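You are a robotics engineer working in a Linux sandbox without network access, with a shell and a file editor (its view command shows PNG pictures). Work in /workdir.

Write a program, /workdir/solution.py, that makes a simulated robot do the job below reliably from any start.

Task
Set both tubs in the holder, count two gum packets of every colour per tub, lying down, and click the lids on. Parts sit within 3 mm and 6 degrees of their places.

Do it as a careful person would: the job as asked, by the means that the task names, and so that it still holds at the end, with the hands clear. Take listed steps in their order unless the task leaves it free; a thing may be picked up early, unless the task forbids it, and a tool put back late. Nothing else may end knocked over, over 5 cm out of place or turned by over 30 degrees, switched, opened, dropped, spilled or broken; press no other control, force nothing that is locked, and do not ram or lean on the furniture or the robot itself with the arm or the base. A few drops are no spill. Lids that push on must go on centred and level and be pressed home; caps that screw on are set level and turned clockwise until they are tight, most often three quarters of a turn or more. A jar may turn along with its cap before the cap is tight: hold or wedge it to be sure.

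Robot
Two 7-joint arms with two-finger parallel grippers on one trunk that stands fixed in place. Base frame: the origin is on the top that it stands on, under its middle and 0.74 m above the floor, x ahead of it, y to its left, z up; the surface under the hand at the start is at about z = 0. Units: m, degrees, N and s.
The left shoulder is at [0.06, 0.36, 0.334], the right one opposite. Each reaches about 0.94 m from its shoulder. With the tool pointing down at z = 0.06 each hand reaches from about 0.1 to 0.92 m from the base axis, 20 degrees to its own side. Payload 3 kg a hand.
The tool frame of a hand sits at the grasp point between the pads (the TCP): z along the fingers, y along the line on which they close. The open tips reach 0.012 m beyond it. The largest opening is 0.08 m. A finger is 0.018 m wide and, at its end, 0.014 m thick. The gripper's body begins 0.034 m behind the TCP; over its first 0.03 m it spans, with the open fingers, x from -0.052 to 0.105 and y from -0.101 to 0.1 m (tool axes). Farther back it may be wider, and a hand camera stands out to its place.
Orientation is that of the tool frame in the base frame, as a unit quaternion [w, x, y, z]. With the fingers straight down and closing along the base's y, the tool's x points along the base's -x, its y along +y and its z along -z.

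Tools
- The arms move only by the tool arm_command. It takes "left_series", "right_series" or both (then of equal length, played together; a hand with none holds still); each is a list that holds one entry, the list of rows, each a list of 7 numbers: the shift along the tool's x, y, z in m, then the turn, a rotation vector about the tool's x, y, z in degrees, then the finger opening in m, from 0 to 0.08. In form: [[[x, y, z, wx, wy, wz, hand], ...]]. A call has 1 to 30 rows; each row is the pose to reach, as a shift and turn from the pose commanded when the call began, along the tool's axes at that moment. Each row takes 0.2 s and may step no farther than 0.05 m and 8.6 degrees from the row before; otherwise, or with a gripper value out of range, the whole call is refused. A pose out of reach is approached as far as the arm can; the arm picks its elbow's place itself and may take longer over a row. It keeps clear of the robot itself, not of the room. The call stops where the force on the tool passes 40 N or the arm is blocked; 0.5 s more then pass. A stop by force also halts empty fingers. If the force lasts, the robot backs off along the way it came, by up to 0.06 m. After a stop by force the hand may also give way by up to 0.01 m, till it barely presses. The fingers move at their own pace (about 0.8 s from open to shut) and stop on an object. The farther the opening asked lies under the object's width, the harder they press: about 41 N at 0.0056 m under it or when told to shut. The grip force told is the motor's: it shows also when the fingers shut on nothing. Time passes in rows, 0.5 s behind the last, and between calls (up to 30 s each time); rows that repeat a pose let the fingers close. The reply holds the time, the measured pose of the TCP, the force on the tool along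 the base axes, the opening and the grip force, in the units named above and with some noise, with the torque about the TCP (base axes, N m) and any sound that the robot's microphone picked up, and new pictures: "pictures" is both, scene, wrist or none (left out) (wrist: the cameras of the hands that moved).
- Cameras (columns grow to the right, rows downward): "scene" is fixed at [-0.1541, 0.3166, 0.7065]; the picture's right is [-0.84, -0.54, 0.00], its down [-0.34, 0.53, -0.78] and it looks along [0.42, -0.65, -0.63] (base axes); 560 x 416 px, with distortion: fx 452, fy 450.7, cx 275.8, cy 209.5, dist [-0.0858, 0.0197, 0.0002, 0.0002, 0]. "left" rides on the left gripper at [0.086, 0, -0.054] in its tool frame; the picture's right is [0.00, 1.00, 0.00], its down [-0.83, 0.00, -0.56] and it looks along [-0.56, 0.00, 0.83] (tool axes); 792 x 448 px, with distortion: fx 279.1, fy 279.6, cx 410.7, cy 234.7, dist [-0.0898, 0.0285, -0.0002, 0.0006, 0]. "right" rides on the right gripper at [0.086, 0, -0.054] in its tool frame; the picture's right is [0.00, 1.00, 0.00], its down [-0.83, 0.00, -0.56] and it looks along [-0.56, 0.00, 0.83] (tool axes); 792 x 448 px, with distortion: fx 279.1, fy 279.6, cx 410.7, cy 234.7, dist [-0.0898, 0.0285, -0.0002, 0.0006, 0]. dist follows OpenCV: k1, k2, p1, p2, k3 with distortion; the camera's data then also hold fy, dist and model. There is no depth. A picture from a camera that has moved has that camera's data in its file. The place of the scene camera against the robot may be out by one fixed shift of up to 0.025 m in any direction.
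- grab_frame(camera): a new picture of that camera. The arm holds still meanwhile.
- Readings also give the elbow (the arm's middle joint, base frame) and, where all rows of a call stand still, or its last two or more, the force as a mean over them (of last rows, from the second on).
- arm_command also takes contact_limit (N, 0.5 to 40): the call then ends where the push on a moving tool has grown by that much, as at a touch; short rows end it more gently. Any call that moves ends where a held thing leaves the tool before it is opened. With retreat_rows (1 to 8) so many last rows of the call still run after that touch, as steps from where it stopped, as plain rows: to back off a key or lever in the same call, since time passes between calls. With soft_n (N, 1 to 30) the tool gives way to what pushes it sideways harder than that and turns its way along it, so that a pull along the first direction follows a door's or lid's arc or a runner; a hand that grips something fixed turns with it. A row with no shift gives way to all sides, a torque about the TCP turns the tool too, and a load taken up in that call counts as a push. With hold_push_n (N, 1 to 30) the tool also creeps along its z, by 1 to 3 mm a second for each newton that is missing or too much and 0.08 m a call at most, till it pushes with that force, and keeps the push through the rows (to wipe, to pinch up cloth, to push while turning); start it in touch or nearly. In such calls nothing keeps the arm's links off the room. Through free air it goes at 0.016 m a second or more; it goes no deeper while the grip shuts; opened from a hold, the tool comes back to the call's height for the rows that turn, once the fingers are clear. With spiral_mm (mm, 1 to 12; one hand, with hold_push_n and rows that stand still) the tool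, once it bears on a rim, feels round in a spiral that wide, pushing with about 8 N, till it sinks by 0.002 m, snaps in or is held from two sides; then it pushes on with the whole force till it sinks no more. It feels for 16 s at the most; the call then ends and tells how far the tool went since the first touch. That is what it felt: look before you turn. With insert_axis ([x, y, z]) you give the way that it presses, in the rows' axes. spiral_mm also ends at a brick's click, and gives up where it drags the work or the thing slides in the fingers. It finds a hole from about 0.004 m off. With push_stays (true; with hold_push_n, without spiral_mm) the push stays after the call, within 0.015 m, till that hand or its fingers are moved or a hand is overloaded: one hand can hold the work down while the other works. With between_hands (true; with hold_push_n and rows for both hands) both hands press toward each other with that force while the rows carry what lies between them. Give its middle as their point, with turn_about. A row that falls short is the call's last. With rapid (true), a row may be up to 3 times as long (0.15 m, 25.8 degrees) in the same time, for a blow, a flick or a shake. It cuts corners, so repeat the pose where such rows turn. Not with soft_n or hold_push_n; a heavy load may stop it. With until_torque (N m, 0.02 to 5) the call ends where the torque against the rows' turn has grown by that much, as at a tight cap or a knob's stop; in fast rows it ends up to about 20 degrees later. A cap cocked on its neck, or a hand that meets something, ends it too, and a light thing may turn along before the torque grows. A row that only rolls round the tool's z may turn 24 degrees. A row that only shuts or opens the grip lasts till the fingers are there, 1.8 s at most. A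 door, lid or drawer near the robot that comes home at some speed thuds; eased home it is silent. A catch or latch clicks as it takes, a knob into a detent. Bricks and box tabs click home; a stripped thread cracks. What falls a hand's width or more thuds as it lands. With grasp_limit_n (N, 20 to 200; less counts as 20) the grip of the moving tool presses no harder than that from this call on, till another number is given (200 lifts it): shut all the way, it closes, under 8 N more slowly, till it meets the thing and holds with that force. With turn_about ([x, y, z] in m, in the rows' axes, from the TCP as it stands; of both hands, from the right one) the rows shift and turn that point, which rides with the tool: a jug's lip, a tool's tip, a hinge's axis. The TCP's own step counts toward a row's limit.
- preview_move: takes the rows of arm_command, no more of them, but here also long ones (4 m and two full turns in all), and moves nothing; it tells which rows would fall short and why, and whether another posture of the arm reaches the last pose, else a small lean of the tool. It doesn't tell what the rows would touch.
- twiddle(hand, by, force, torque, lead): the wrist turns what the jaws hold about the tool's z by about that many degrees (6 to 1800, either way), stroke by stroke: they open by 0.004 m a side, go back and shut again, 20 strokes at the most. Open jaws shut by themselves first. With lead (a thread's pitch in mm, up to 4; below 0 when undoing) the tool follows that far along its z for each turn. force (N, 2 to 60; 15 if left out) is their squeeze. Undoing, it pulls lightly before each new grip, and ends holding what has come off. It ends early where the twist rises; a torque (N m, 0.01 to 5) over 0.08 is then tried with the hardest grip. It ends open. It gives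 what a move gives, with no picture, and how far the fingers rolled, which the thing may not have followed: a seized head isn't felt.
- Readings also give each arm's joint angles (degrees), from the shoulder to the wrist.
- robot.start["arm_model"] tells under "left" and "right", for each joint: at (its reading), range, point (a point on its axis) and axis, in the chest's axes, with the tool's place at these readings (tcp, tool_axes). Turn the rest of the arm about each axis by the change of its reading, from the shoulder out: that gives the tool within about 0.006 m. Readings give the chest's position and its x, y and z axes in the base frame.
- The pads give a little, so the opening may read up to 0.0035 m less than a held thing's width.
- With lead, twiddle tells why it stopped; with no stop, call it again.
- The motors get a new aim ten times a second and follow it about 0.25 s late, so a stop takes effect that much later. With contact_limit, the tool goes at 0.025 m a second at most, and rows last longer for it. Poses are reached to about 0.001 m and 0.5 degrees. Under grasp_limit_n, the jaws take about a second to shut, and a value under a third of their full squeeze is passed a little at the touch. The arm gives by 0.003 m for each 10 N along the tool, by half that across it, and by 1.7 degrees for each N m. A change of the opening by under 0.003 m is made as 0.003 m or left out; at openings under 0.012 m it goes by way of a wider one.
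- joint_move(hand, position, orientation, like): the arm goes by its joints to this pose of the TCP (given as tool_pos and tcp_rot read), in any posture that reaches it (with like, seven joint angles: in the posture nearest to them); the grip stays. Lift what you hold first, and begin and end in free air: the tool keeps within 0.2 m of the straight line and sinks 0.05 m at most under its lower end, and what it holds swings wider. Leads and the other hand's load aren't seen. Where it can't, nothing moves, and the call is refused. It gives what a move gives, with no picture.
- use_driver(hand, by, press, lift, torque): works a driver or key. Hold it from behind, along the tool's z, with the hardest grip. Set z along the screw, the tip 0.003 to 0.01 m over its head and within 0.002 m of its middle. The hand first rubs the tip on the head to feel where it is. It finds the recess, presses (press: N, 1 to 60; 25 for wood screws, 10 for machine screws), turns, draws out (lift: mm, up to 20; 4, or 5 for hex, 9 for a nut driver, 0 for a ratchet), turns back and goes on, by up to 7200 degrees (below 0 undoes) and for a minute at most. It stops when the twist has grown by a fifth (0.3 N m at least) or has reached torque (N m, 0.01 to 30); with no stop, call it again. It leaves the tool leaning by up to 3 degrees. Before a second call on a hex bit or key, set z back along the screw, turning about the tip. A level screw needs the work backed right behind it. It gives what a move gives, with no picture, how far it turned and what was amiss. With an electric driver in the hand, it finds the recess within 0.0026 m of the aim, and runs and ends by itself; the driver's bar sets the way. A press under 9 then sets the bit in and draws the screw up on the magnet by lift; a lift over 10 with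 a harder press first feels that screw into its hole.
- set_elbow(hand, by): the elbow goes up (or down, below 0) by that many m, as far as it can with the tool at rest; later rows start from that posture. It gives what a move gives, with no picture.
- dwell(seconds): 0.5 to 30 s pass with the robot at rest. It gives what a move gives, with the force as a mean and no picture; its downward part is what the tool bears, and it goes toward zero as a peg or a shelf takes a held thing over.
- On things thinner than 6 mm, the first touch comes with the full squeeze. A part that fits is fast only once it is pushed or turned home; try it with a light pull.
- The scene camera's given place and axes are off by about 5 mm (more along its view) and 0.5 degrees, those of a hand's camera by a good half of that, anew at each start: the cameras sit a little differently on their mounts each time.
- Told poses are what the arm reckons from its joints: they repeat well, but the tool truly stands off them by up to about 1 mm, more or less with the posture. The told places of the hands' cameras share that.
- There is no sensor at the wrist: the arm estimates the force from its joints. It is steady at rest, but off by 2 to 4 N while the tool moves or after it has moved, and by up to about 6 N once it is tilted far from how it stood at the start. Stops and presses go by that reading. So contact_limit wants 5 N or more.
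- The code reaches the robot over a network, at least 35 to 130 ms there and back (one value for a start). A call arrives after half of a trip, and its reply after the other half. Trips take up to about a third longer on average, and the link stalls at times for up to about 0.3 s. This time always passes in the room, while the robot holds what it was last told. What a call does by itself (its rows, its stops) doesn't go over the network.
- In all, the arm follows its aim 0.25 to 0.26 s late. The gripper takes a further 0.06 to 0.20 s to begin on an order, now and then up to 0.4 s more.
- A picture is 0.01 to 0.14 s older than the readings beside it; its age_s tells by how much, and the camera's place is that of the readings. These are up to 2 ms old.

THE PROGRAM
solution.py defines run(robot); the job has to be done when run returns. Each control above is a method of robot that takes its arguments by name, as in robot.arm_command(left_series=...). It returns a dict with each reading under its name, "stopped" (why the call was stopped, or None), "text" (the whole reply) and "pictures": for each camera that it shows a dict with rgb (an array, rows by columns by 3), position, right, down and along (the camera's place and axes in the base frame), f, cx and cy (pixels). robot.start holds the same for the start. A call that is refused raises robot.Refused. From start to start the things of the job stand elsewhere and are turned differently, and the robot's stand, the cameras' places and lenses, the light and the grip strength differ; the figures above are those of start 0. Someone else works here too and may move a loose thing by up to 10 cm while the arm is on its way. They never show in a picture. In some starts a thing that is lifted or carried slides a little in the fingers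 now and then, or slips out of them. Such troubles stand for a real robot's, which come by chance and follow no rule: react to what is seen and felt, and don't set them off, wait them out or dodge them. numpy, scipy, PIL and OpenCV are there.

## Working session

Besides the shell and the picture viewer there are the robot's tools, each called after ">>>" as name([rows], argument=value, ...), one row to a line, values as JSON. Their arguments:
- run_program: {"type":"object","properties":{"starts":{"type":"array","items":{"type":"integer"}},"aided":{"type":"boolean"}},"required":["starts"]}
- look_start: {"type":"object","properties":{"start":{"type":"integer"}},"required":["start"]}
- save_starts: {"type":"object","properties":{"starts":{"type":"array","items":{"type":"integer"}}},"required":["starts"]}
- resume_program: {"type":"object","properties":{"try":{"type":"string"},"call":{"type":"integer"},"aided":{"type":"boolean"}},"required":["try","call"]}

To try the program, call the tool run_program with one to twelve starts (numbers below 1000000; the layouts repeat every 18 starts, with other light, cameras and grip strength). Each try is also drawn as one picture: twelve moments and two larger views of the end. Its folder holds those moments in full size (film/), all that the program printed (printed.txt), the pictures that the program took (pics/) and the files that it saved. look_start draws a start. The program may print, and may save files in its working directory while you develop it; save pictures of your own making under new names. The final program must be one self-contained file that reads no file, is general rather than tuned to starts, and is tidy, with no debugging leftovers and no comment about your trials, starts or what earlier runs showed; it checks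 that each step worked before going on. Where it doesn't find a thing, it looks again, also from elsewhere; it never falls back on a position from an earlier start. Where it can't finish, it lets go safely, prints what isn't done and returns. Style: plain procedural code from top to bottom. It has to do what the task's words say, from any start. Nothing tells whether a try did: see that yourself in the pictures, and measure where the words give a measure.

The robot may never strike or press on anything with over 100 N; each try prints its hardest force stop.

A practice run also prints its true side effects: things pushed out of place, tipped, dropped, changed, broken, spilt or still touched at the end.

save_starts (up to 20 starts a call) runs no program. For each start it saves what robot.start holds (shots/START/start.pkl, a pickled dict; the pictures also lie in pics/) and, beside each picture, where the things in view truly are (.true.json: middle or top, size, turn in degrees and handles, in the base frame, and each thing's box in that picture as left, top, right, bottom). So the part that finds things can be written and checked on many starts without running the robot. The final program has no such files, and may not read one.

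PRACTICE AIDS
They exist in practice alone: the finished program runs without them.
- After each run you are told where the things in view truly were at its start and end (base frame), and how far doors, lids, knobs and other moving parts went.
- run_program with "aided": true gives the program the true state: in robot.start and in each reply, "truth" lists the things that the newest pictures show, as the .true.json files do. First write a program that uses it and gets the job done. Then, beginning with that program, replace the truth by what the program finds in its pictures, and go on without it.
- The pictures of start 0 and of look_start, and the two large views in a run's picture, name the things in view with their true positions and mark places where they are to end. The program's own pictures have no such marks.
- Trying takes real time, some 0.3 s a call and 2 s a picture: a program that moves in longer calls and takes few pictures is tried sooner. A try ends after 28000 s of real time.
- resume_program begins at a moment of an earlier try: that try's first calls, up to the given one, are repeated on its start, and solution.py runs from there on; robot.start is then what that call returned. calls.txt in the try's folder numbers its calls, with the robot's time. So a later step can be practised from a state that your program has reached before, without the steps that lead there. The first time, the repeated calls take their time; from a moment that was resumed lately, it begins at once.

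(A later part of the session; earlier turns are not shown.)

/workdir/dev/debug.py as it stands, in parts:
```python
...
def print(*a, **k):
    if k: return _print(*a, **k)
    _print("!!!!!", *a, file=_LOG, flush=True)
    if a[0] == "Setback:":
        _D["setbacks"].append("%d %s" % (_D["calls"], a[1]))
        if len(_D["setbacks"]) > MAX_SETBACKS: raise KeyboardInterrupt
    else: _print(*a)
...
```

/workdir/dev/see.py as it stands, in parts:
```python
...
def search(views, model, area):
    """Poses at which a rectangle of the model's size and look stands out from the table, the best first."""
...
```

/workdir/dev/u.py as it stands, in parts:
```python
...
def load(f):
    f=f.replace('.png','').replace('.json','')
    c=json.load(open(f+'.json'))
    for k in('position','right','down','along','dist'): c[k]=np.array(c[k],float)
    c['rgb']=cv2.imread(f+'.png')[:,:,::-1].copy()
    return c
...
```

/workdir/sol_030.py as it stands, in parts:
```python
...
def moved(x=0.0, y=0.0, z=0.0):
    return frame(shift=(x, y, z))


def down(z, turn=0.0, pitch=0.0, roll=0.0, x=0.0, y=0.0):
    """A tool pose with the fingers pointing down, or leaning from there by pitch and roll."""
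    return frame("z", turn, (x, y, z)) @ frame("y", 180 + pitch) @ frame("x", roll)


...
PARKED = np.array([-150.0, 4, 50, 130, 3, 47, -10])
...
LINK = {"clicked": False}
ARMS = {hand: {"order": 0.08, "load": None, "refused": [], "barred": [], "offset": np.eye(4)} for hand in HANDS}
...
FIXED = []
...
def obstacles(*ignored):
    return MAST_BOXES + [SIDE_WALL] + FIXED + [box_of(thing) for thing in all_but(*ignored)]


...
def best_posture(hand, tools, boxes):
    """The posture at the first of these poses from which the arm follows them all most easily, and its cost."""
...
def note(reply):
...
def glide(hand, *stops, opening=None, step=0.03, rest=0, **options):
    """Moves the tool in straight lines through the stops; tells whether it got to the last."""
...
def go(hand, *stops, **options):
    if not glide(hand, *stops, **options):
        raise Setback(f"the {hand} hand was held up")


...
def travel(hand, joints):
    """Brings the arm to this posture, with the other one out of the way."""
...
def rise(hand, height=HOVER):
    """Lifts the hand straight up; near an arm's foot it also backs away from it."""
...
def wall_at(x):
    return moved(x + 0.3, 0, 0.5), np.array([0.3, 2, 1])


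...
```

View /workdir/v/tubs040.png

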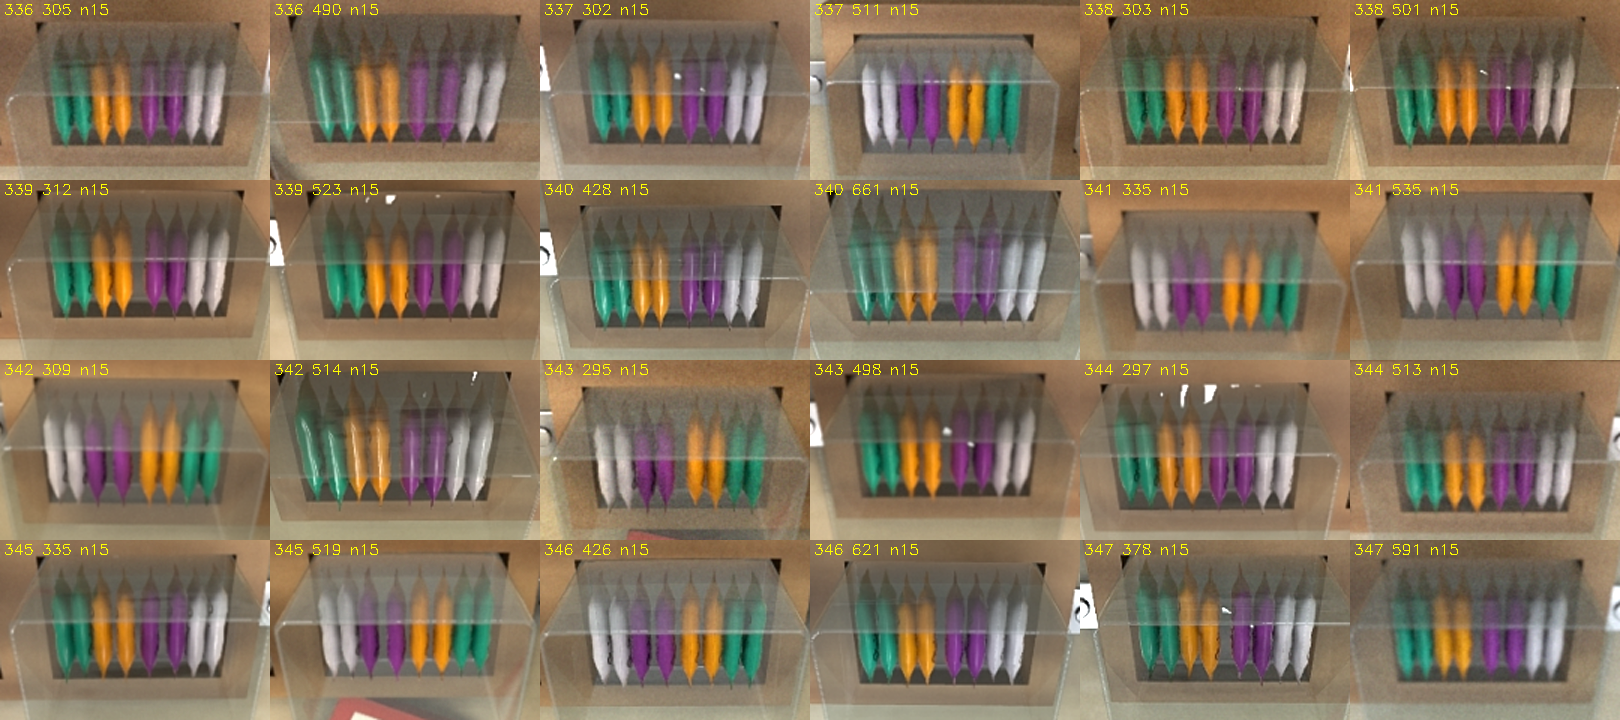

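View /workdir/v/ends040.png

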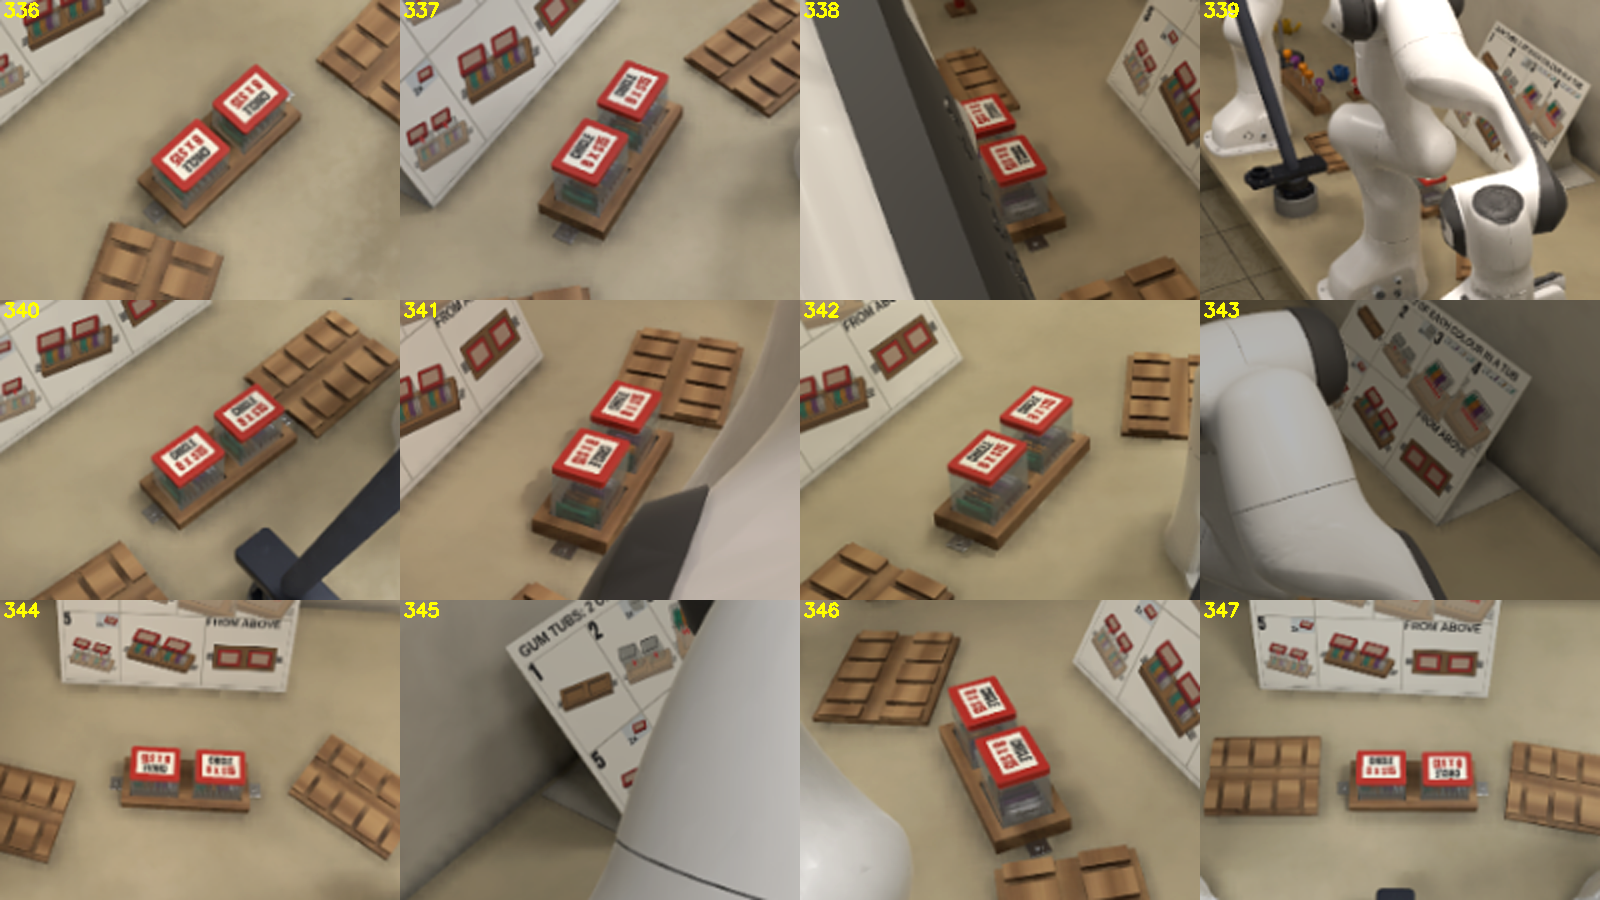

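```bash
cd /workdir && head -5 runs/040_start347/calls.txt | cut -c1-300; for s in 336 337 338 339 340 341 342 343 344 345 346 347; do echo $s $(grep -c -i "snap" runs/040_start$s/calls.txt); done; ls runs/040_start347/film; cat runs/040_start347/printed.txt; python3 -c "
import cv2
print(cv2.imread('runs/040_start347/film.png').shape)"; cat dev/picl.py
```

```text
1 2.6 s arm_command
2 4.8 s arm_command
3 7.4 s joint_move
4 9.9 s joint_move
5 11.5 s joint_move
336 0
337 0
338 0
339 0
340 0
341 0
342 0
343 0
344 0
345 0
346 0
347 0
00_0s.png
01_40s.png
02_89s.png
03_134s.png
04_189s.png
05_281s.png
06_351s.png
07_484s.png
08_668s.png
09_829s.png
10_969s.png
11_1128s.png
Setback: the tub does not go into its pocket
Setback: the right hand was held up
Setback: a lid is not where it was
Both tubs are filled and closed.
(1000, 1280, 3)
import sys, json, glob, numpy as np
for f in sorted(glob.glob('runs/'+sys.argv[1]+'/pics/*.json'))[int(sys.argv[2]):int(sys.argv[3])]:
    if 'scene' in f or 'true' in f: continue
    d=json.load(open(f)); dn,al=np.array(d['down']),np.array(d['along'])
    x=-0.83*dn-0.56*al; z=-0.56*dn+0.83*al
    print(f.split('/')[-1][:5], (np.array(d['position'])-0.086*x+0.054*z).round(3), end=' | ')
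print()
```

View /workdir/runs/040_start347/film.png

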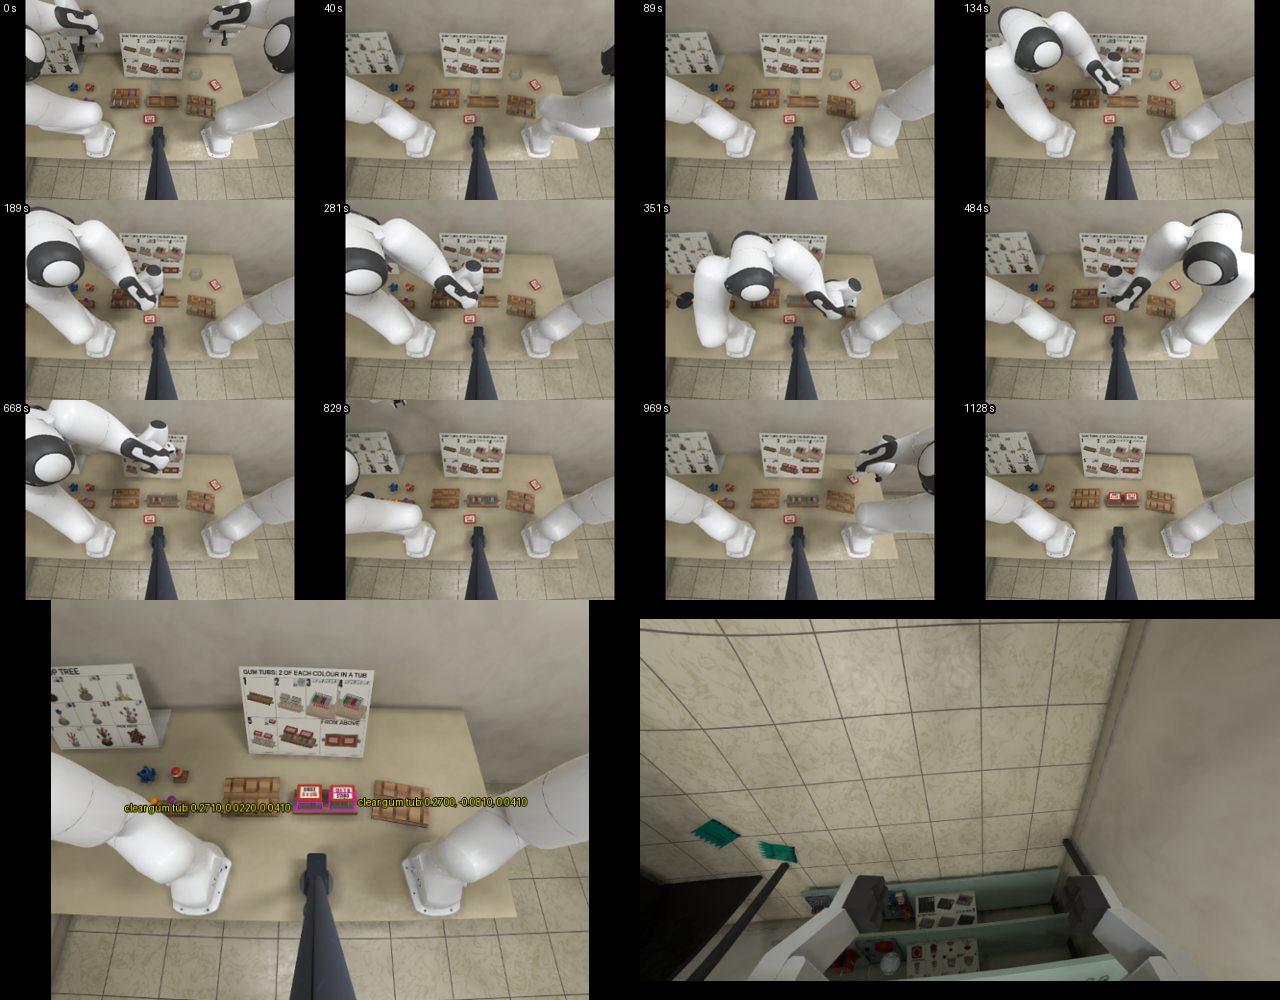

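```bash
cd /workdir && cmp solution.py sol_030.py && cat > solution.py <<'EOF'
def run(robot):
    reply = robot.grab_frame(camera="scene")
    truth = reply.get("truth")
    things = truth if isinstance(truth, list) else [t for v in truth.values() for t in (v if isinstance(v, list) else [v])]
    for thing in things:
        text = str(thing)
        if "tub lid" in text or "clear gum tub" in text or "holder" in text:
            print(text[:230])
EOF
for s in 338 340 342 346 347; do tail -1 runs/040_start$s/calls.txt; done; cat dev/debug.py | head -60
```

```text
512 957.8 s joint_move
665 1317.0 s joint_move
549 1048.0 s joint_move
631 1232.7 s joint_move
620 1128.3 s joint_move


# ================================================================ development only
import pickle, time, sys, os, traceback
_LOG = open("log.txt", "w"); _REC = open("rec.pkl", "wb"); _VIEWS = open("views.pkl", "wb")
_D = {"calls": 0, "pics": 0, "truth": None, "t0": time.time(), "setbacks": []}
np.set_printoptions(precision=4, suppress=True, linewidth=200)
def log(*a): print(*a, file=_LOG, flush=True)
def _p(T):
    if T is None: return "None"
    return "(%.4f %.4f %.4f y%.1f)" % (*T[:3, 3], np.degrees(np.arctan2(T[1, 0], T[0, 0])) % 180)
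def _true(kind, T):
    key = "packet" if kind in PACKETS else kind
    c = [t for t in _D["truth"] or [] if key in t["name"].split()[-1]]
    if not c or T is None: return ""
    mid = apply(T, (0, 0, MODELS[kind]["size"][2] / 2))
    t = min(c, key=lambda t: norm(mid - t["centre"]))
    return "err[%.1f %.1f %.1f mm %.1f deg tilt %s]" % (*((mid - t["centre"]) * 1000), (np.degrees(np.arctan2(T[1, 0], T[0, 0])) - t["yaw"] + 90) % 180 - 90, t.get("tilt"))
class _Proxy:
    def __init__(s, r): s.r = r; s.Refused = r.Refused; s.start = r.start; s.keep("start", {}, r.start)
    def keep(s, name, kw, r):
        r = dict(r); pics = r.get("pictures") or {}
        r["pictures"] = {k: {**p, "rgb": cv2.imencode(".png", p["rgb"])[1]} for k, p in pics.items()}
        pickle.dump((name, kw, r), _REC); _REC.flush()
        if pics and r.get("truth"): _D["truth"] = r["truth"]
    def __getattr__(s, name):
        def call(**kw):
            f = sys._getframe(1); who = []
            while f and len(who) < 2:
                if f.f_code.co_name not in ("glide", "go", "call", "wrapped", "look", "<genexpr>", "<listcomp>"): who.append(f.f_code.co_name)
                f = f.f_back
            _D["calls"] += 1
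            try: r = getattr(s.r, name)(**kw)
            except s.Refused as e:
                log(_D["calls"], name, "REFUSED", *((kw["hand"], np.round(kw["position"], 3), np.round(kw["like"]).tolist()) if name == "joint_move" else (e,))); pickle.dump((name, kw, str(e)), _REC); raise
            s.keep(name, kw, r)
            h = kw.get("hand") or ("left" if "left_series" in kw else "right")
            extra = {k[:40]: str(v)[:90] for k, v in r.items() if k not in ("text", "t", "pictures", "truth", "stopped", "chest position", "chest axes", "head pan, tilt") and not k.startswith(("left_", "right_", "stopped", "left joints allow", "right joints allow"))}
            off = "" if name != "joint_move" else "like-off %.0f" % abs(np.array(kw["like"]) - r[h + "_joint angles"]).max()
            log(_D["calls"], "t%.0f" % r["t"], "<".join(who), name[:5], h[0], r[h + "_tool_pos"], "F", r[h + "_ft_force"], "op", r[h + "_opening"],
                np.round(r[h + "_joint angles"]).astype(int).tolist(), off, ("STOP " + r["stopped"][:110]) if r["stopped"] else "", extra or "")
            return r
        return call
def _wrap(name, after=None, before=None):
    f = globals()[name]
    def wrapped(*a, **k):
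        t = time.process_time(); b = before and before(*a, **k); r = f(*a, **k)
        if after: after(r, time.process_time() - t, b, *a, **k)
        return r
    globals()[name] = wrapped
def _snap(v, dt, b, hand, *a):
    _D["pics"] += 1; v["id"] = _D["calls"]
    load = ARMS[hand]["load"]; f = sys._getframe(2); who = []
    while f and len(who) < 5: who.append(f.f_code.co_name); f = f.f_back
    pickle.dump({"id": v["id"], "hand": hand, "tool": v["tool"], "opening": v["opening"], "who": who, "mount": dict(MOUNT), "table": dict(TABLE_TONE), "fixed": list(FIXED),
                 "things": [{"kind": t["kind"], "pose": t["pose"], "on": bool(t.get("on")), "packets": list(t.get("packets", []))} for t in THINGS],
                 "load": load and {"kind": load["thing"]["kind"], "hold": load["hold"]}}, _VIEWS); _VIEWS.flush()
    if "close_tub" in who[:4] and "find_again" not in who and _D["truth"]: log("     lids", [(t["name"][-3:], t["centre"], t["yaw"], t.get("tilt")) for t in _D["truth"] if t["name"][-3:] in ("lid", "tub") and norm(np.array(t["centre"][:2]) - v["tool"][:2, 3]) < 0.05])
    if "add_packet" in who[:3] and not load and "find_again" not in who and "come_down" not in who and _D["truth"]:
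        for tub in things_of("tub"):
```

>>> resume_program(try="040_start338", call=512, aided=true)

```text
start 338: the program ran to its end; ended at 958 s after 1 calls; force stops 0; side effects: none; picture: runs/041_start338/film.png
truly, at the start (base frame, m): clear gum tub middle [0.42, 0.092, 0.033], turned 30.0 degrees; thick gum packet middle [0.25, -0.317, 0.019], turned 0.0 degrees; thick gum packet middle [0.25, -0.363, 0.019], turned 0.0 degrees; thick gum packet middle [0.241, 0.109, 0.019], turned 0.0 degrees; thick gum packet middle [0.319, 0.201, 0.019], turned 0.0 degrees; thick gum packet middle [0.319, 0.155, 0.019], turned 0.0 degrees; thick gum packet middle [0.319, 0.109, 0.019], turned 0.0 degrees; thick gum packet middle [0.241, 0.247, 0.019], turned 0.0 degrees; thick gum packet middle [0.241, 0.201, 0.019], turned 0.0 degrees; clear gum tub middle [0.37, -0.106, 0.033], turned -156.0 degrees; thick gum packet middle [0.251, -0.455, 0.019], turned 0.0 degrees; thick gum packet middle [0.329, -0.455, 0.019], turned 0.0 degrees; thick gum packet middle [0.328, -0.317, 0.019], turned 0.0 degrees; thick gum packet middle [0.328, -0.363, 0.019], turned 0.0 degrees; thick gum packet middle [0.251, -0.409, 0.019], turned 0.0 degrees; thick gum packet middle [0.329, -0.409, 0.019], turned 0.0 degrees
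truly, at the end (base frame, m): clear gum tub middle [0.271, -0.028, 0.041], turned -90.0 degrees; thick gum packet middle [0.269, -0.147, 0.023], turned 0.0 degrees; thick gum packet middle [0.27, -0.136, 0.023], turned 0.0 degrees; thick gum packet middle [0.27, -0.155, 0.023], turned 0.0 degrees; clear gum tub middle [0.271, -0.131, 0.041], turned -90.0 degrees; thick gum packet middle [0.271, -0.125, 0.023], turned 0.0 degrees; thick gum packet middle [0.27, -0.163, 0.023], turned 0.0 degrees; red tub lid middle [0.271, -0.131, 0.076], turned -90.0 degrees; red tub lid middle [0.271, -0.028, 0.077], turned -90.0 degrees; black tree stand middle [0.275, 0.76, 0.077], turned -90.0 degrees
{'name': 'clear gum tub', 'centre': [0.271, -0.028, 0.041], 'size': [0.078, 0.058, 0.066], 'yaw': -90.0, 'tilt': 0, 'foot_top_z': [0.008, 0.074]}
{'name': 'clear gum tub', 'centre': [0.271, -0.131, 0.041], 'size': [0.078, 0.058, 0.066], 'yaw': -90.0, 'tilt': 0, 'foot_top_z': [0.008, 0.074]}
{'name': 'red tub lid', 'centre': [0.271, -0.131, 0.076], 'size': [0.078, 0.058, 0.015], 'yaw': -90.0, 'tilt': 0, 'foot_top_z': [0.068, 0.083]}
{'name': 'red tub lid', 'centre': [0.271, -0.028, 0.077], 'size': [0.078, 0.058, 0.015], 'yaw': -90.0, 'tilt': 0, 'foot_top_z': [0.069, 0.084]}
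```

```bash
cd /workdir && cp sol_030.py solution.py && sed -n 60,120p dev/debug.py; grep -h "lids\|snap\|pop" runs/039_start32[4-7]/log.txt | cut -c1-330 | head -40
```

```text
        for tub in things_of("tub"):
            I = inv(tub["pose"]); P = [(apply(I, t["centre"]) * 1000, t) for t in _D["truth"] if "packet" in t["name"]]
            log("     in tub", sorted((round(p[0]), round(p[1]), round(p[2]), round((t["yaw"] - np.degrees(np.arctan2(I[0, 1], I[0, 0]))) % 180 - 90), t.get("tilt")) for p, t in P if abs(p[0]) < 40 and abs(p[1]) < 30 and p[2] < 70))
    if load and _D["truth"]: log("     hold", _true(load["thing"]["kind"], v["tool"] @ load["hold"]))
_wrap("snap", _snap)
_wrap("fit_outline", lambda r, *a, **k: _D.__setitem__("sup", _D.get("sup", []) + [round(r[1], 2)]))
def _refit(r, dt, b, thing, views, *a, **k):
    log("     refit", thing["kind"], r, _D["sup"], _p(thing["pose"]), "moved %.1f" % (1000 * apart(b, thing["pose"])), _true(thing["kind"], thing["pose"]), "%.1fs" % dt)
_wrap("refit", _refit, lambda thing, *a, **k: (_D.__setitem__("sup", []), thing["pose"])[1])
def _way(w): return w and (w["thing"]["kind"], _p(w["thing"]["pose"]), w["name"], round(w["cost"], 1), _p(w.get("to")))
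_wrap("come_down", None, lambda w: log("== come_down", _way(w)))
_wrap("make_out", lambda r, dt, *a: log("== made out", r and (r["kind"], _p(r["pose"]), "up", r["pose"][2, :3].round(2), round(r["sure"], 2), _true(r["kind"], r["pose"])), "%.0fs" % dt))
_wrap("plan_easing", lambda r, dt, *a: log("== easing", _way(r), "%.0fs" % dt))
_wrap("plan_route", lambda r, dt, *a: (dt > 1.5 or r is None) and log("     route", r and len(r), "%.1fs" % dt, ARMS[a[1]]["joints"], a[2]))
_wrap("tune", lambda r, dt, b, hand, holder: log("== tune", hand, b, "->", difference(np.eye(4), MOUNT[hand]), _p(ARMS[hand]["offset"] @ holder["pose"]), "%.1fs" % dt), lambda hand, holder: difference(np.eye(4), MOUNT[hand]))
_wrap("find_everything", lambda *a: [log("  ", t["kind"], _p(t["pose"]), round(t.get("sure", 0), 2)) for t in THINGS])
for _n in ("seat_tub", "add_packet", "close_tub", "find_again", "set_down", "tidy_rack"):
    _wrap(_n, None, lambda *a, n=_n: log("=====", n, *[x for x in a if isinstance(x, str)]))
_wrap("clear_entry", lambda r, dt, b, v, p, g: log("     entry %.1f -> %.1f" % (g, r)))
_wrap("measure_hold", lambda r, dt, b, hand: log("     lid hold", difference(ARMS[hand]["load"]["hold"], r), _D["sup"], _true("lid", ARMS[hand]["tool"] @ r)), lambda hand: _D.__setitem__("sup", []))
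_print = print
def print(*a, **k):
    if k: return _print(*a, **k)
    _print("!!!!!", *a, file=_LOG, flush=True)
    if a[0] == "Setback:":
        _D["setbacks"].append("%d %s" % (_D["calls"], a[1]))
        if len(_D["setbacks"]) > MAX_SETBACKS: raise KeyboardInterrupt
    else: _print(*a)
MAX_SETBACKS = 24
_run = run
def run(robot):
    try: _run(_Proxy(robot))
    except BaseException:
        log(traceback.format_exc()); _print(traceback.format_exc()[-300:])
    _print("calls", _D["calls"], "pics", _D["pics"], "real %.0fs cpu %.0fs" % (time.time() - _D["t0"], time.process_time()), "setbacks", len(_D["setbacks"]), _D["setbacks"][:4])
8 t17 snap<survey arm_c l [0.3594, 0.68, 0.4401] F [0.7, 0.0, 1.3] op 0.08 [-38, -12, -2, 114, -14, 94, -39]   
10 t20 snap<survey arm_c l [0.3598, 0.4199, 0.4397] F [2.4, 1.4, 1.6] op 0.08 [-9, -31, 0, 131, -3, 102, -9]   
12 t23 snap<survey arm_c l [0.3599, 0.1399, 0.4399] F [1.5, 1.4, 1.1] op 0.08 [21, -22, 8, 123, 13, 98, 27]   
17 t37 snap<survey arm_c r [0.36, -0.12, 0.4395] F [-0.8, 0.3, 2.1] op 0.08 [25, -20, 6, 122, 13, 97, 30]   
19 t40 snap<survey arm_c r [0.3597, -0.3999, 0.4401] F [0.6, 1.7, 0.9] op 0.08 [-6, -32, 0, 131, -2, 102, -6]   
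21 t44 snap<survey arm_c r [0.3599, -0.6803, 0.4396] F [-0.1, -0.7, 1.4] op 0.08 [-38, -11, -2, 114, -14, 95, -39]   
23 t59 snap<views_from arm_c r [0.3954, -0.4363, 0.1998] F [-0.3, -1.1, 0.4] op 0.08 [-11, -23, -2, 164, -1, 38, -12]   
29 t75 snap<views_from arm_c l [0.0869, -0.1314, 0.1996] F [-0.3, -1.2, 2.1] op 0.08 [64, 2, 23, 138, -1, 40, -92]   
32 t80 snap<views_from arm_c l [0.339, -0.3294, 0.1999] F [-1.2, 0.2, 2.9] op 0.08 [58, 44, 14, 74, -11, 64, -107]   
34 t84 snap<views_from arm_c l [0.3202, -0.3489, 0.2002] F [0.4, 0.5, 1.8] op 0.08 [64, 46, 9, 69, -7, 65, -197]   
36 t88 snap<views_from arm_c l [0.3401, -0.329, 0.2] F [0.1, -0.2, 1.9] op 0.08 [60, 44, 12, 74, -9, 63, -108]   
38 t90 snap<views_from arm_c l [0.3342, -0.3148, 0.2001] F [-0.6, 0.0, 0.2] op 0.08 [59, 40, 12, 80, -9, 61, -63]   
40 t93 snap<views_from arm_c l [0.3201, -0.309, 0.2] F [-0.1, -0.9, 2.5] op 0.08 [63, 38, 7, 84, -5, 59, -18]   
42 t97 snap<views_from arm_c l [0.2995, -0.3289, 0.2] F [-0.4, 0.5, 1.8] op 0.08 [63, 40, 10, 80, -8, 61, 75]   
49 t116 snap<views_from arm_c r [0.3909, -0.259, 0.2003] F [1.1, 1.1, 1.3] op 0.08 [37, -24, -22, 164, -14, 39, -198]   
51 t119 snap<views_from arm_c r [0.4201, -0.33, 0.1999] F [-1.5, 1.5, 1.3] op 0.08 [3, -19, 2, 162, 2, 38, -176]   
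53 t121 snap<views_from arm_c r [0.3911, -0.4009, 0.1996] F [-0.5, 2.4, 1.4] op 0.08 [-6, -25, -2, 166, -1, 39, -142]   
55 t124 snap<views_from arm_c r [0.3207, -0.5196, 0.1998] F [1.0, 2.5, 1.0] op 0.08 [11, -43, -51, 168, -43, 51, -91]   
57 t131 snap<views_from arm_c r [0.3204, -0.1402, 0.2002] F [0.8, -1.1, 2.0] op 0.08 [2, -30, 43, 164, 30, 43, 108]   
60 t140 snap<views_from arm_c r [0.2292, -0.6197, 0.2001] F [0.5, 1.7, 1.6] op 0.08 [-11, -45, -55, 167, -46, 54, -114]   
63 t144 snap<views_from arm_c r [0.3706, -0.0526, 0.1999] F [0.8, -1.8, 0.1] op 0.08 [27, -7, 18, 148, 4, 38, -138]   
73 t165 snap<come_down arm_c l [0.0589, -0.1369, 0.1405] F [0.5, -0.7, 1.7] op 0.08 [31, 19, 57, 137, -28, 36, -28]   
75 t167 snap<come_down arm_c l [0.0612, -0.1386, 0.0853] F [-0.9, -1.8, 2.7] op 0.08 [40, 27, 46, 135, -39, 31, -19]   
91 t205 snap<come_down arm_c r [0.426, -0.4355, 0.1398] F [-0.5, -0.3, 1.9] op 0.08 [-11, 1, 1, 148, -6, 51, -190]   
93 t207 snap<come_down arm_c r [0.4279, -0.4352, 0.0866] F [-1.3, 0.1, 1.8] op 0.08 [-11, 10, 1, 147, -8, 43, -189]   
108 t236 snap<come_down arm_c r [0.2935, -0.649, 0.1397] F [-0.7, 3.3, 0.7] op 0.0284 [-22, -6, -27, 157, -28, 35, -48]   
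110 t238 snap<come_down arm_c r [0.2923, -0.6482, 0.0694] F [-2.8, 1.3, 0.4] op 0.0284 [-22, 9, -27, 157, -26, 21, -48]   
124 t258 snap<add_packet arm_c r [0.3198, -0.3821, 0.1249] F [0.0, 1.0, -1.2] op 0.028 [-7, -17, 4, 172, 0, 39, -4]   
126 t266 snap<come_down arm_c r [0.2218, -0.6797, 0.1399] F [-0.2, 0.3, 0.3] op 0.028 [-24, -10, -39, 161, -38, 34, -53]   
128 t268 snap<come_down arm_c r [0.2201, -0.6795, 0.0692] F [-1.0, 0.7, -0.3] op 0.028 [-23, 9, -38, 160, -32, 16, -54]   
134 t277 snap<join_row arm_c r [0.3209, -0.3817, 0.1251] F [0.3, -0.7, 1.0] op 0.0072 [-7, -16, 4, 171, 0, 39, -5]   
144 t291 snap<add_packet arm_c r [0.3197, -0.3817, 0.1253] F [0.8, -0.4, -1.8] op 0.028 [-11, -17, 8, 172, 2, 39, -5]   
150 t310 snap<come_down arm_c l [0.3927, -0.031, 0.1398] F [-0.6, -0.8, 2.8] op 0.0284 [40, 12, 9, 135, -3, 33, -129]   
152 t312 snap<come_down arm_c l [0.3926, -0.0306, 0.0695] F [1.0, -0.7, 2.3] op 0.0284 [41, 22, 8, 134, -7, 24, -126]   
158 t325 snap<join_row arm_c l [0.3203, -0.3817, 0.1248] F [-2.1, -0.3, 1.5] op 0.0068 [65, 61, 11, 54, -11, 66, 75]   
168 t339 snap<add_packet arm_c l [0.321, -0.382, 0.1252] F [0.3, 0.0, 0.9] op 0.0276 [65, 61, 10, 55, -10, 65, 75]   
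170 t346 snap<come_down arm_c l [0.3935, 0.0153, 0.1397] F [-0.5, -1.4, 2.5] op 0.0276 [36, 8, 9, 141, -2, 31, -133]   
172 t349 snap<come_down arm_c l [0.3927, 0.0157, 0.0691] F [0.6, 0.0, 2.6] op 0.0276 [40, 19, 5, 141, -5, 20, -132]   
178 t361 snap<join_row arm_c l [0.3203, -0.3816, 0.1249] F [0.1, -0.2, 3.0] op 0.0068 [65, 61, 11, 54, -11, 66, 74]   
189 t377 snap<add_packet arm_c l [0.3208, -0.3817, 0.1248] F [-1.2, -1.3, 0.8] op 0.0276 [65, 61, 10, 55, -10, 65, 75]   
```

```bash
cd /workdir && tail -75 runs/040_start338/calls.txt | paste - - - - -; ls runs/040_start338/pics | tail -30; python3 dev/picl.py 040_start338 -16 1000
```

```text
438 794.7 s arm_command	439 800.4 s joint_move	440 801.6 s joint_move	441 802.6 s arm_command	442 803.6 s arm_command
443 805.4 s arm_command	444 807.2 s arm_command	445 808.2 s arm_command	446 809.8 s arm_command	447 811.0 s arm_command
448 812.3 s arm_command	449 813.9 s arm_command	450 815.1 s arm_command	451 819.5 s joint_move	452 823.2 s joint_move
453 824.5 s joint_move	454 827.9 s joint_move	455 831.6 s joint_move	456 833.1 s arm_command	457 834.4 s arm_command
458 835.4 s arm_command	459 837.5 s arm_command	460 839.2 s arm_command	461 840.5 s arm_command	462 842.0 s arm_command
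463 845.0 s joint_move	464 845.4 s arm_command	465 846.2 s arm_command	466 849.3 s joint_move	467 851.1 s arm_command
468 856.3 s joint_move	469 857.3 s arm_command	470 860.4 s joint_move	471 861.5 s arm_command	472 863.4 s joint_move
473 864.4 s arm_command	474 867.4 s joint_move	475 868.4 s arm_command	476 892.9 s joint_move	477 894.9 s arm_command
478 897.8 s arm_command	479 899.0 s arm_command	480 900.2 s arm_command	481 901.4 s arm_command	482 902.6 s arm_command
483 903.8 s arm_command	484 907.9 s joint_move	485 909.5 s arm_command	486 910.8 s arm_command	487 911.8 s arm_command
488 914.0 s arm_command	489 915.6 s arm_command	490 916.6 s arm_command	491 918.2 s arm_command	492 920.9 s joint_move
493 923.4 s joint_move	494 924.4 s arm_command	495 926.1 s arm_command	496 928.8 s arm_command	497 930.0 s arm_command
498 931.2 s arm_command	499 932.4 s arm_command	500 934.5 s arm_command	501 935.5 s arm_command	502 937.3 s arm_command
503 940.2 s arm_command	504 941.4 s arm_command	505 942.6 s arm_command	506 943.8 s arm_command	507 945.0 s arm_command
508 946.2 s arm_command	509 948.0 s arm_command	510 949.6 s arm_command	511 953.8 s joint_move	512 957.8 s joint_move
482_left.json
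482_left.png
484_left.json
484_left.png
492_left.json
492_left.png
501_left.json
501_left.png
507_right.json
507_right.png
510_right.json
510_right.png
516_right.json
516_right.png
519_right.json
519_right.png
521_right.json
521_right.png
523_right.json
523_right.png
525_right.json
525_right.png
527_right.json
527_right.png
538_right.json
538_right.png
540_right.json
540_right.png
547_right.json
547_right.png
475_r [ 0.271 -0.028  0.126] | 482_l [ 0.284 -0.409  0.141] | 484_l [ 0.285 -0.41   0.07 ] | 492_l [ 0.27  -0.027  0.125] | 501_l [ 0.27  -0.026  0.126] | 507_r [ 0.476 -0.416  0.141] | 510_r [ 0.475 -0.419  0.055] | 516_r [ 0.27  -0.028  0.136] | 519_r [ 0.29  -0.028  0.2  ] | 521_r [ 0.251 -0.028  0.201] | 523_r [ 0.27  -0.048  0.201] | 525_r [ 0.285 -0.042  0.201] | 527_r [ 0.256 -0.042  0.201] | 538_r [0.115 0.079 0.141] | 540_r [0.116 0.081 0.054] | 547_r [ 0.27  -0.122  0.135] | 
```

```bash
cd /workdir && cat > dev/lidz.py <<'EOF'
import glob, re, collections, pickle, sys
for run in sorted(glob.glob('runs/'+sys.argv[1]+'/log.txt')):
    L=open(run).read().split('\n')
    out=[]
    for l in L:
        if l.startswith('===== close_tub'): out.append('\n   |')
        m=re.match(r'(\d+) t\d+ (\S+) arm_c \w \[([^\]]*)\] F \[([^\]]*)\]',l)
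        if m and out and re.search('put_lid|press_down|press_lid|feel_round',m[2]) and not m[2].startswith(('snap','let_go')):
            z=float(m[3].split(',')[2]); f=float(m[4].split(',')[2])
            if z<0.093: out.append('%s%.1f/%.0f%s'%({'pu':'','pr':'p','fe':'S'}[m[2][:2]] if 'press_lid' not in m[2] else 'T',z*1000,f,'*' if "'heard'" in l and 'snap' in l.split("'heard'")[1] else '#' if 'pop' in l else ''))
        if '!!!!!' in l and out: out.append('['+l[6:60]+']')
    print(run.split('/')[1],' '.join(out))
EOF
python3 dev/lidz.py '039*'; grep -h "heard" runs/039_start324/log.txt | tail -4 | cut -c1-400
```

```text
039_start324 
   | 88.7/2 p88.4/8 p88.2/10 p87.5/15* 
   | 89.3/2 p89.1/5 p89.0/6 p88.8/9 p88.8/11 p88.5/12 p87.8/14* [Both tubs are filled and closed.]
039_start325 
   | 89.0/3 p88.8/6 p88.7/8 p88.6/11 p87.6/13* 
   | 88.3/3 p88.1/5 p88.0/8 p87.8/10 p86.9/12* [Both tubs are filled and closed.]
039_start326 
   | 89.8/2 p89.5/6 p89.4/8 p89.3/10 p88.2/13* 
   | 91.9/0 p91.7/5 p91.5/8 p91.4/10 p90.2/12* [Both tubs are filled and closed.]
039_start327 
   | 89.6/2 p89.5/5 p89.4/7 p89.2/10 p88.1/13* 
   | 89.5/0 p89.4/3 p89.3/6 p89.2/10 p88.1/10* [Both tubs are filled and closed.]
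039_start328 
   | 88.7/3 p88.6/6 p88.5/9 p88.4/12 p87.3/14* 
   | 89.5/2 p89.2/6 p89.1/10 p89.0/13 p88.1/14* [Both tubs are filled and closed.]
039_start329 
   | 89.2/-0 p89.0/2 p88.8/5 p88.8/8 p88.0/10* 
   | 88.9/1 p88.9/4 p88.7/8 p87.7/8* [Both tubs are filled and closed.]
039_start330 
   | 90.0/3 p89.7/5 p89.6/7 p89.5/8 p88.9/12 p88.5/13* 
   | 88.6/1* [Both tubs are filled and closed.]
039_start331 
   | 89.0/1 p89.0/3 p88.8/4 p88.8/6 p88.6/9 p88.4/10 p87.7/13* 
   | 90.1/0 p89.9/4 p89.4/10 p88.4/13* [Both tubs are filled and closed.]
039_start332 
   | 89.0/4 p88.9/5 p88.9/7 p88.9/8 p88.7/11 p88.7/13 p87.6/15* 
   | 89.2/3 p88.8/8 p88.1/11* [Both tubs are filled and closed.]
039_start333 
   | 89.5/0 p89.1/4 p89.0/6 p88.8/9 p88.0/11* 
   | 89.8/2 p89.6/4 p89.5/6 p89.4/8 p89.3/12 p88.2/13* [Both tubs are filled and closed.]
039_start334 
   | 89.2/2 p89.0/6 p88.9/8 p88.7/10 p87.9/11* 
   | 89.5/3 p89.3/6 p89.1/10 p88.2/12* [Both tubs are filled and closed.]
039_start335 
   | [Setback: the lid is not in the left hand] 
   | 90.1/0 p89.9/3 p89.8/5 p89.7/7 p88.7/11* 
   | 88.8/2 p88.6/6 p88.5/8 p88.4/11 p87.7/14* [Both tubs are filled and closed.]
477 t908 press_down<put_lid arm_c r [0.3203, -0.2776, 0.0875] F [-1.3, -3.6, 15.4] op 0.0568 [59, -10, -48, 173, -48, 23, -32]   {'heard': 'snap'}
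523 t994 press_down<put_lid arm_c l [0.3215, -0.3731, 0.0878] F [-2.9, -0.7, 13.6] op 0.0568 [60, 55, 13, 74, -10, 42, -196]   {'heard': 'snap'}
```

```bash
cd /workdir && ls runs | awk -F_ '{print $1}' | uniq -c | tail -30 | paste - - - - - - ; python3 - <<'EOF'
import glob,re,collections
c=collections.Counter()
for f in sorted(glob.glob('/workdir/runs/0[23]*/log.txt')):
    for l in open(f):
        if l.startswith('     lids'):
            for m in re.finditer(r"\('lid', \[([^\]]*)\], ([-\d.]+), (\w+)\)",l):
                z=float(m[1].split(',')[2])
                if 0.07<z<0.085: c[(z,m[3])]+=1
print(sorted(c.items()))
EOF
```

```text
      6 012	      2 013	     12 014	      2 015	     12 016	      4 017
     12 018	      6 019	      8 020	     12 021	     12 022	     12 023
     12 024	     12 025	     12 026	     12 027	     12 028	     12 029
     12 030	      5 031	      1 032	      1 033	      1 034	      1 035
      1 036	      1 037	      1 038	     12 039	     12 040	      1 041
[((0.076, '0'), 4)]
```

```bash
cd /workdir && cat > dev/lidz2.py <<'EOF'
import glob, pickle, sys, collections
import numpy as np
C=collections.Counter()
for run in sorted(glob.glob('runs/'+sys.argv[1]+'/rec.pkl')):
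    f=open(run,'rb'); hist=[]; k=0; heard=[]; last={}
    while True:
        try: name,kw,r=pickle.load(f)
        except Exception: break
        k+=1
        if isinstance(r,str): continue
        if r.get('heard'): heard.append((k-1,r['heard']))
        if r.get('pictures') and r.get('truth'):
            for t in r['truth']:
                if t['name']=='red tub lid' and 0.07<t['centre'][2]<0.085:
                    last.setdefault((round(t['centre'][1],2)),[]).append((k-1,t['foot_top_z'],t['tilt']))
    print(run.split('/')[1],[h for h in heard][-4:],{y:v[-1] for y,v in last.items()})
EOF
python3 dev/lidz2.py '039*'; grep -h "press_lid" runs/039_start32[45]/log.txt | cut -c1-200
```

```text
039_start324 [(477, 'snap'), (523, 'snap')] {}
039_start325 [(487, 'snap'), (525, 'snap')] {}
039_start326 [(569, 'snap'), (598, 'snap')] {}
039_start327 [(562, 'snap'), (604, 'snap')] {}
039_start328 [(520, 'snap'), (549, 'snap')] {}
039_start329 [(474, 'snap'), (511, 'snap')] {}
039_start330 [(497, 'snap'), (524, 'snap')] {}
039_start331 [(473, 'snap'), (504, 'snap')] {}
039_start332 [(472, 'snap'), (515, 'snap')] {}
039_start333 [(458, 'snap'), (485, 'snap')] {}
039_start334 [(462, 'snap'), (490, 'snap')] {}
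039_start335 [(529, 'snap'), (556, 'snap')] {}
480 t913 press_lid<close_tub arm_c r [0.3189, -0.2777, 0.1141] F [-2.3, 1.0, 2.1] op 0.0 [56, -20, -45, 173, -49, 33, -33]   
481 t916 press_lid<close_tub arm_c r [0.3197, -0.2773, 0.0968] F [-0.1, 0.0, 0.8] op 0.0 [57, -13, -46, 173, -49, 27, -32]  STOP stopped in row 12 (right hand): the force on the tool changed by as muc
482 t917 press_down<press_lid arm_c r [0.3198, -0.2772, 0.0967] F [-0.6, -0.7, 3.5] op 0.0 [57, -13, -46, 173, -49, 27, -32]   
483 t918 press_down<press_lid arm_c r [0.3201, -0.2772, 0.0965] F [-2.1, 0.4, 10.6] op 0.0 [57, -13, -46, 173, -49, 27, -32]   
484 t919 press_down<press_lid arm_c r [0.32, -0.2774, 0.0966] F [-2.5, 0.2, 13.8] op 0.0 [57, -13, -46, 173, -49, 27, -32]   
485 t920 press_down<press_lid arm_c r [0.3202, -0.2773, 0.0964] F [-4.2, -1.1, 21.3] op 0.0 [57, -13, -46, 173, -49, 27, -33]   
526 t998 press_lid<close_tub arm_c l [0.3206, -0.3805, 0.1133] F [-1.2, 0.3, 2.1] op 0.0 [60, 54, 14, 72, -11, 45, -195]   
527 t1001 press_lid<close_tub arm_c l [0.3204, -0.3803, 0.0965] F [-1.2, 0.0, 3.4] op 0.0 [60, 56, 14, 72, -11, 44, -195]  STOP stopped in row 11 (left hand): the force on the tool changed by as much 
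528 t1002 press_down<press_lid arm_c l [0.3205, -0.3805, 0.0964] F [-1.4, 0.6, 6.3] op 0.0 [60, 56, 14, 72, -11, 44, -195]   
529 t1004 press_down<press_lid arm_c l [0.3206, -0.3806, 0.0964] F [-1.7, 1.7, 8.2] op 0.0 [60, 56, 14, 72, -11, 44, -195]   
530 t1005 press_down<press_lid arm_c l [0.3206, -0.3807, 0.0963] F [-2.1, 2.7, 9.9] op 0.0 [60, 56, 14, 72, -11, 44, -195]   
531 t1006 press_down<press_lid arm_c l [0.3206, -0.3808, 0.0963] F [-2.9, 4.6, 13.2] op 0.0 [60, 56, 14, 72, -11, 44, -195]   
532 t1007 press_down<press_lid arm_c l [0.3207, -0.3808, 0.0963] F [-3.3, 5.6, 14.9] op 0.0 [60, 56, 14, 72, -11, 44, -195]   
533 t1008 press_down<press_lid arm_c l [0.3205, -0.381, 0.0962] F [-3.7, 7.4, 18.1] op 0.0 [60, 56, 14, 72, -12, 44, -195]   
490 t884 press_lid<close_tub arm_c l [0.3195, -0.0809, 0.1139] F [0.4, -0.4, 0.5] op 0.0 [38, 15, 20, 141, 1, 17, -34]   
491 t887 press_lid<close_tub arm_c l [0.3201, -0.0807, 0.0969] F [-1.0, -1.1, 1.7] op 0.0 [39, 18, 19, 140, -1, 14, -32]  STOP stopped in row 10 (left hand): the force on the tool changed by as much a
492 t888 press_down<press_lid arm_c l [0.3199, -0.0813, 0.0968] F [-0.4, -0.3, 5.8] op 0.0 [39, 18, 19, 140, -1, 14, -32]   
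493 t890 press_down<press_lid arm_c l [0.3199, -0.0812, 0.0967] F [0.0, -1.1, 7.7] op 0.0 [39, 18, 19, 140, -1, 14, -32]   
494 t891 press_down<press_lid arm_c l [0.3202, -0.0814, 0.0966] F [-1.3, 1.5, 10.9] op 0.0 [39, 18, 19, 140, -1, 14, -32]   
495 t892 press_down<press_lid arm_c l [0.3203, -0.0813, 0.0965] F [-1.4, 1.1, 15.2] op 0.0 [39, 18, 19, 140, -1, 14, -32]   
496 t893 press_down<press_lid arm_c l [0.3204, -0.0814, 0.0965] F [-2.0, 1.8, 17.5] op 0.0 [39, 18, 19, 140, -1, 14, -32]   
497 t894 press_down<press_lid arm_c l [0.3204, -0.0814, 0.0964] F [-3.1, 3.2, 22.3] op 0.0 [39, 18, 19, 140, -1, 14, -32]   
528 t954 press_lid<close_tub arm_c l [0.3197, 0.0226, 0.1136] F [0.4, 0.3, 0.4] op 0.0 [42, 5, 10, 151, -2, 24, -36]   
529 t957 press_lid<close_tub arm_c l [0.3201, 0.0222, 0.0958] F [0.2, -0.3, 1.1] op 0.0 [42, 9, 9, 151, -4, 21, -35]  STOP stopped in row 12 (left hand): the force on the tool changed by as much as wa
530 t959 press_down<press_lid arm_c l [0.3202, 0.0221, 0.0957] F [0.2, 0.1, 2.7] op 0.0 [42, 9, 9, 151, -4, 21, -35]   
531 t960 press_down<press_lid arm_c l [0.3202, 0.0221, 0.0955] F [0.4, -0.1, 7.4] op 0.0 [42, 9, 9, 151, -4, 21, -35]   
532 t961 press_down<press_lid arm_c l [0.3203, 0.022, 0.0954] F [0.0, 0.4, 9.9] op 0.0 [42, 9, 9, 151, -4, 21, -35]   
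533 t962 press_down<press_lid arm_c l [0.3205, 0.0217, 0.0953] F [-0.8, 1.4, 15.2] op 0.0 [42, 9, 9, 151, -4, 21, -35]   
534 t964 press_down<press_lid arm_c l [0.3205, 0.0217, 0.0952] F [-1.5, 3.0, 18.3] op 0.0 [42, 9, 9, 151, -4, 21, -35]   
```

```bash
cd /workdir && cp sol_030.py solution.py && cat >> solution.py <<'EOF'


def run(robot):
    LINK["robot"] = robot
    note(robot.start)
    FIXED[:] = [wall_at(0.6)]
    def lids():
        r = robot.grab_frame(camera="scene")
        print([(t["centre"], t["foot_top_z"], t["tilt"]) for t in r["truth"] if t["name"] == "red tub lid"])
    hand = "right"
    lids()
    for y in (-0.028, -0.131):
        joints, cost = min((best_posture(hand, [down(0.15, turn, x=0.271, y=y), down(0.09, turn, x=0.271, y=y)], obstacles()) for turn in (90, 270)), key=lambda p: p[1])
        travel(hand, joints)
        tips = moved(z=0.094 - ARMS[hand]["aim"][2, 3]) @ ARMS[hand]["aim"]
        go(hand, moved(z=0.02) @ tips, opening=0, rest=5)
        glide(hand, moved(z=-0.004) @ tips, step=0.002, contact_limit=5)
        for _ in range(14):
            print(y, round(ARMS[hand]["tool"][2, 3], 4), ARMS[hand]["force"], LINK["reply"].get("heard"))
            if ARMS[hand]["force"][2] > 30:
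                break
            glide(hand, moved(z=-0.0015) @ ARMS[hand]["aim"], rest=2)
        rise(hand, 0.15)
    travel(hand, PARKED)
    lids()
EOF
```

```text
(no output)
```

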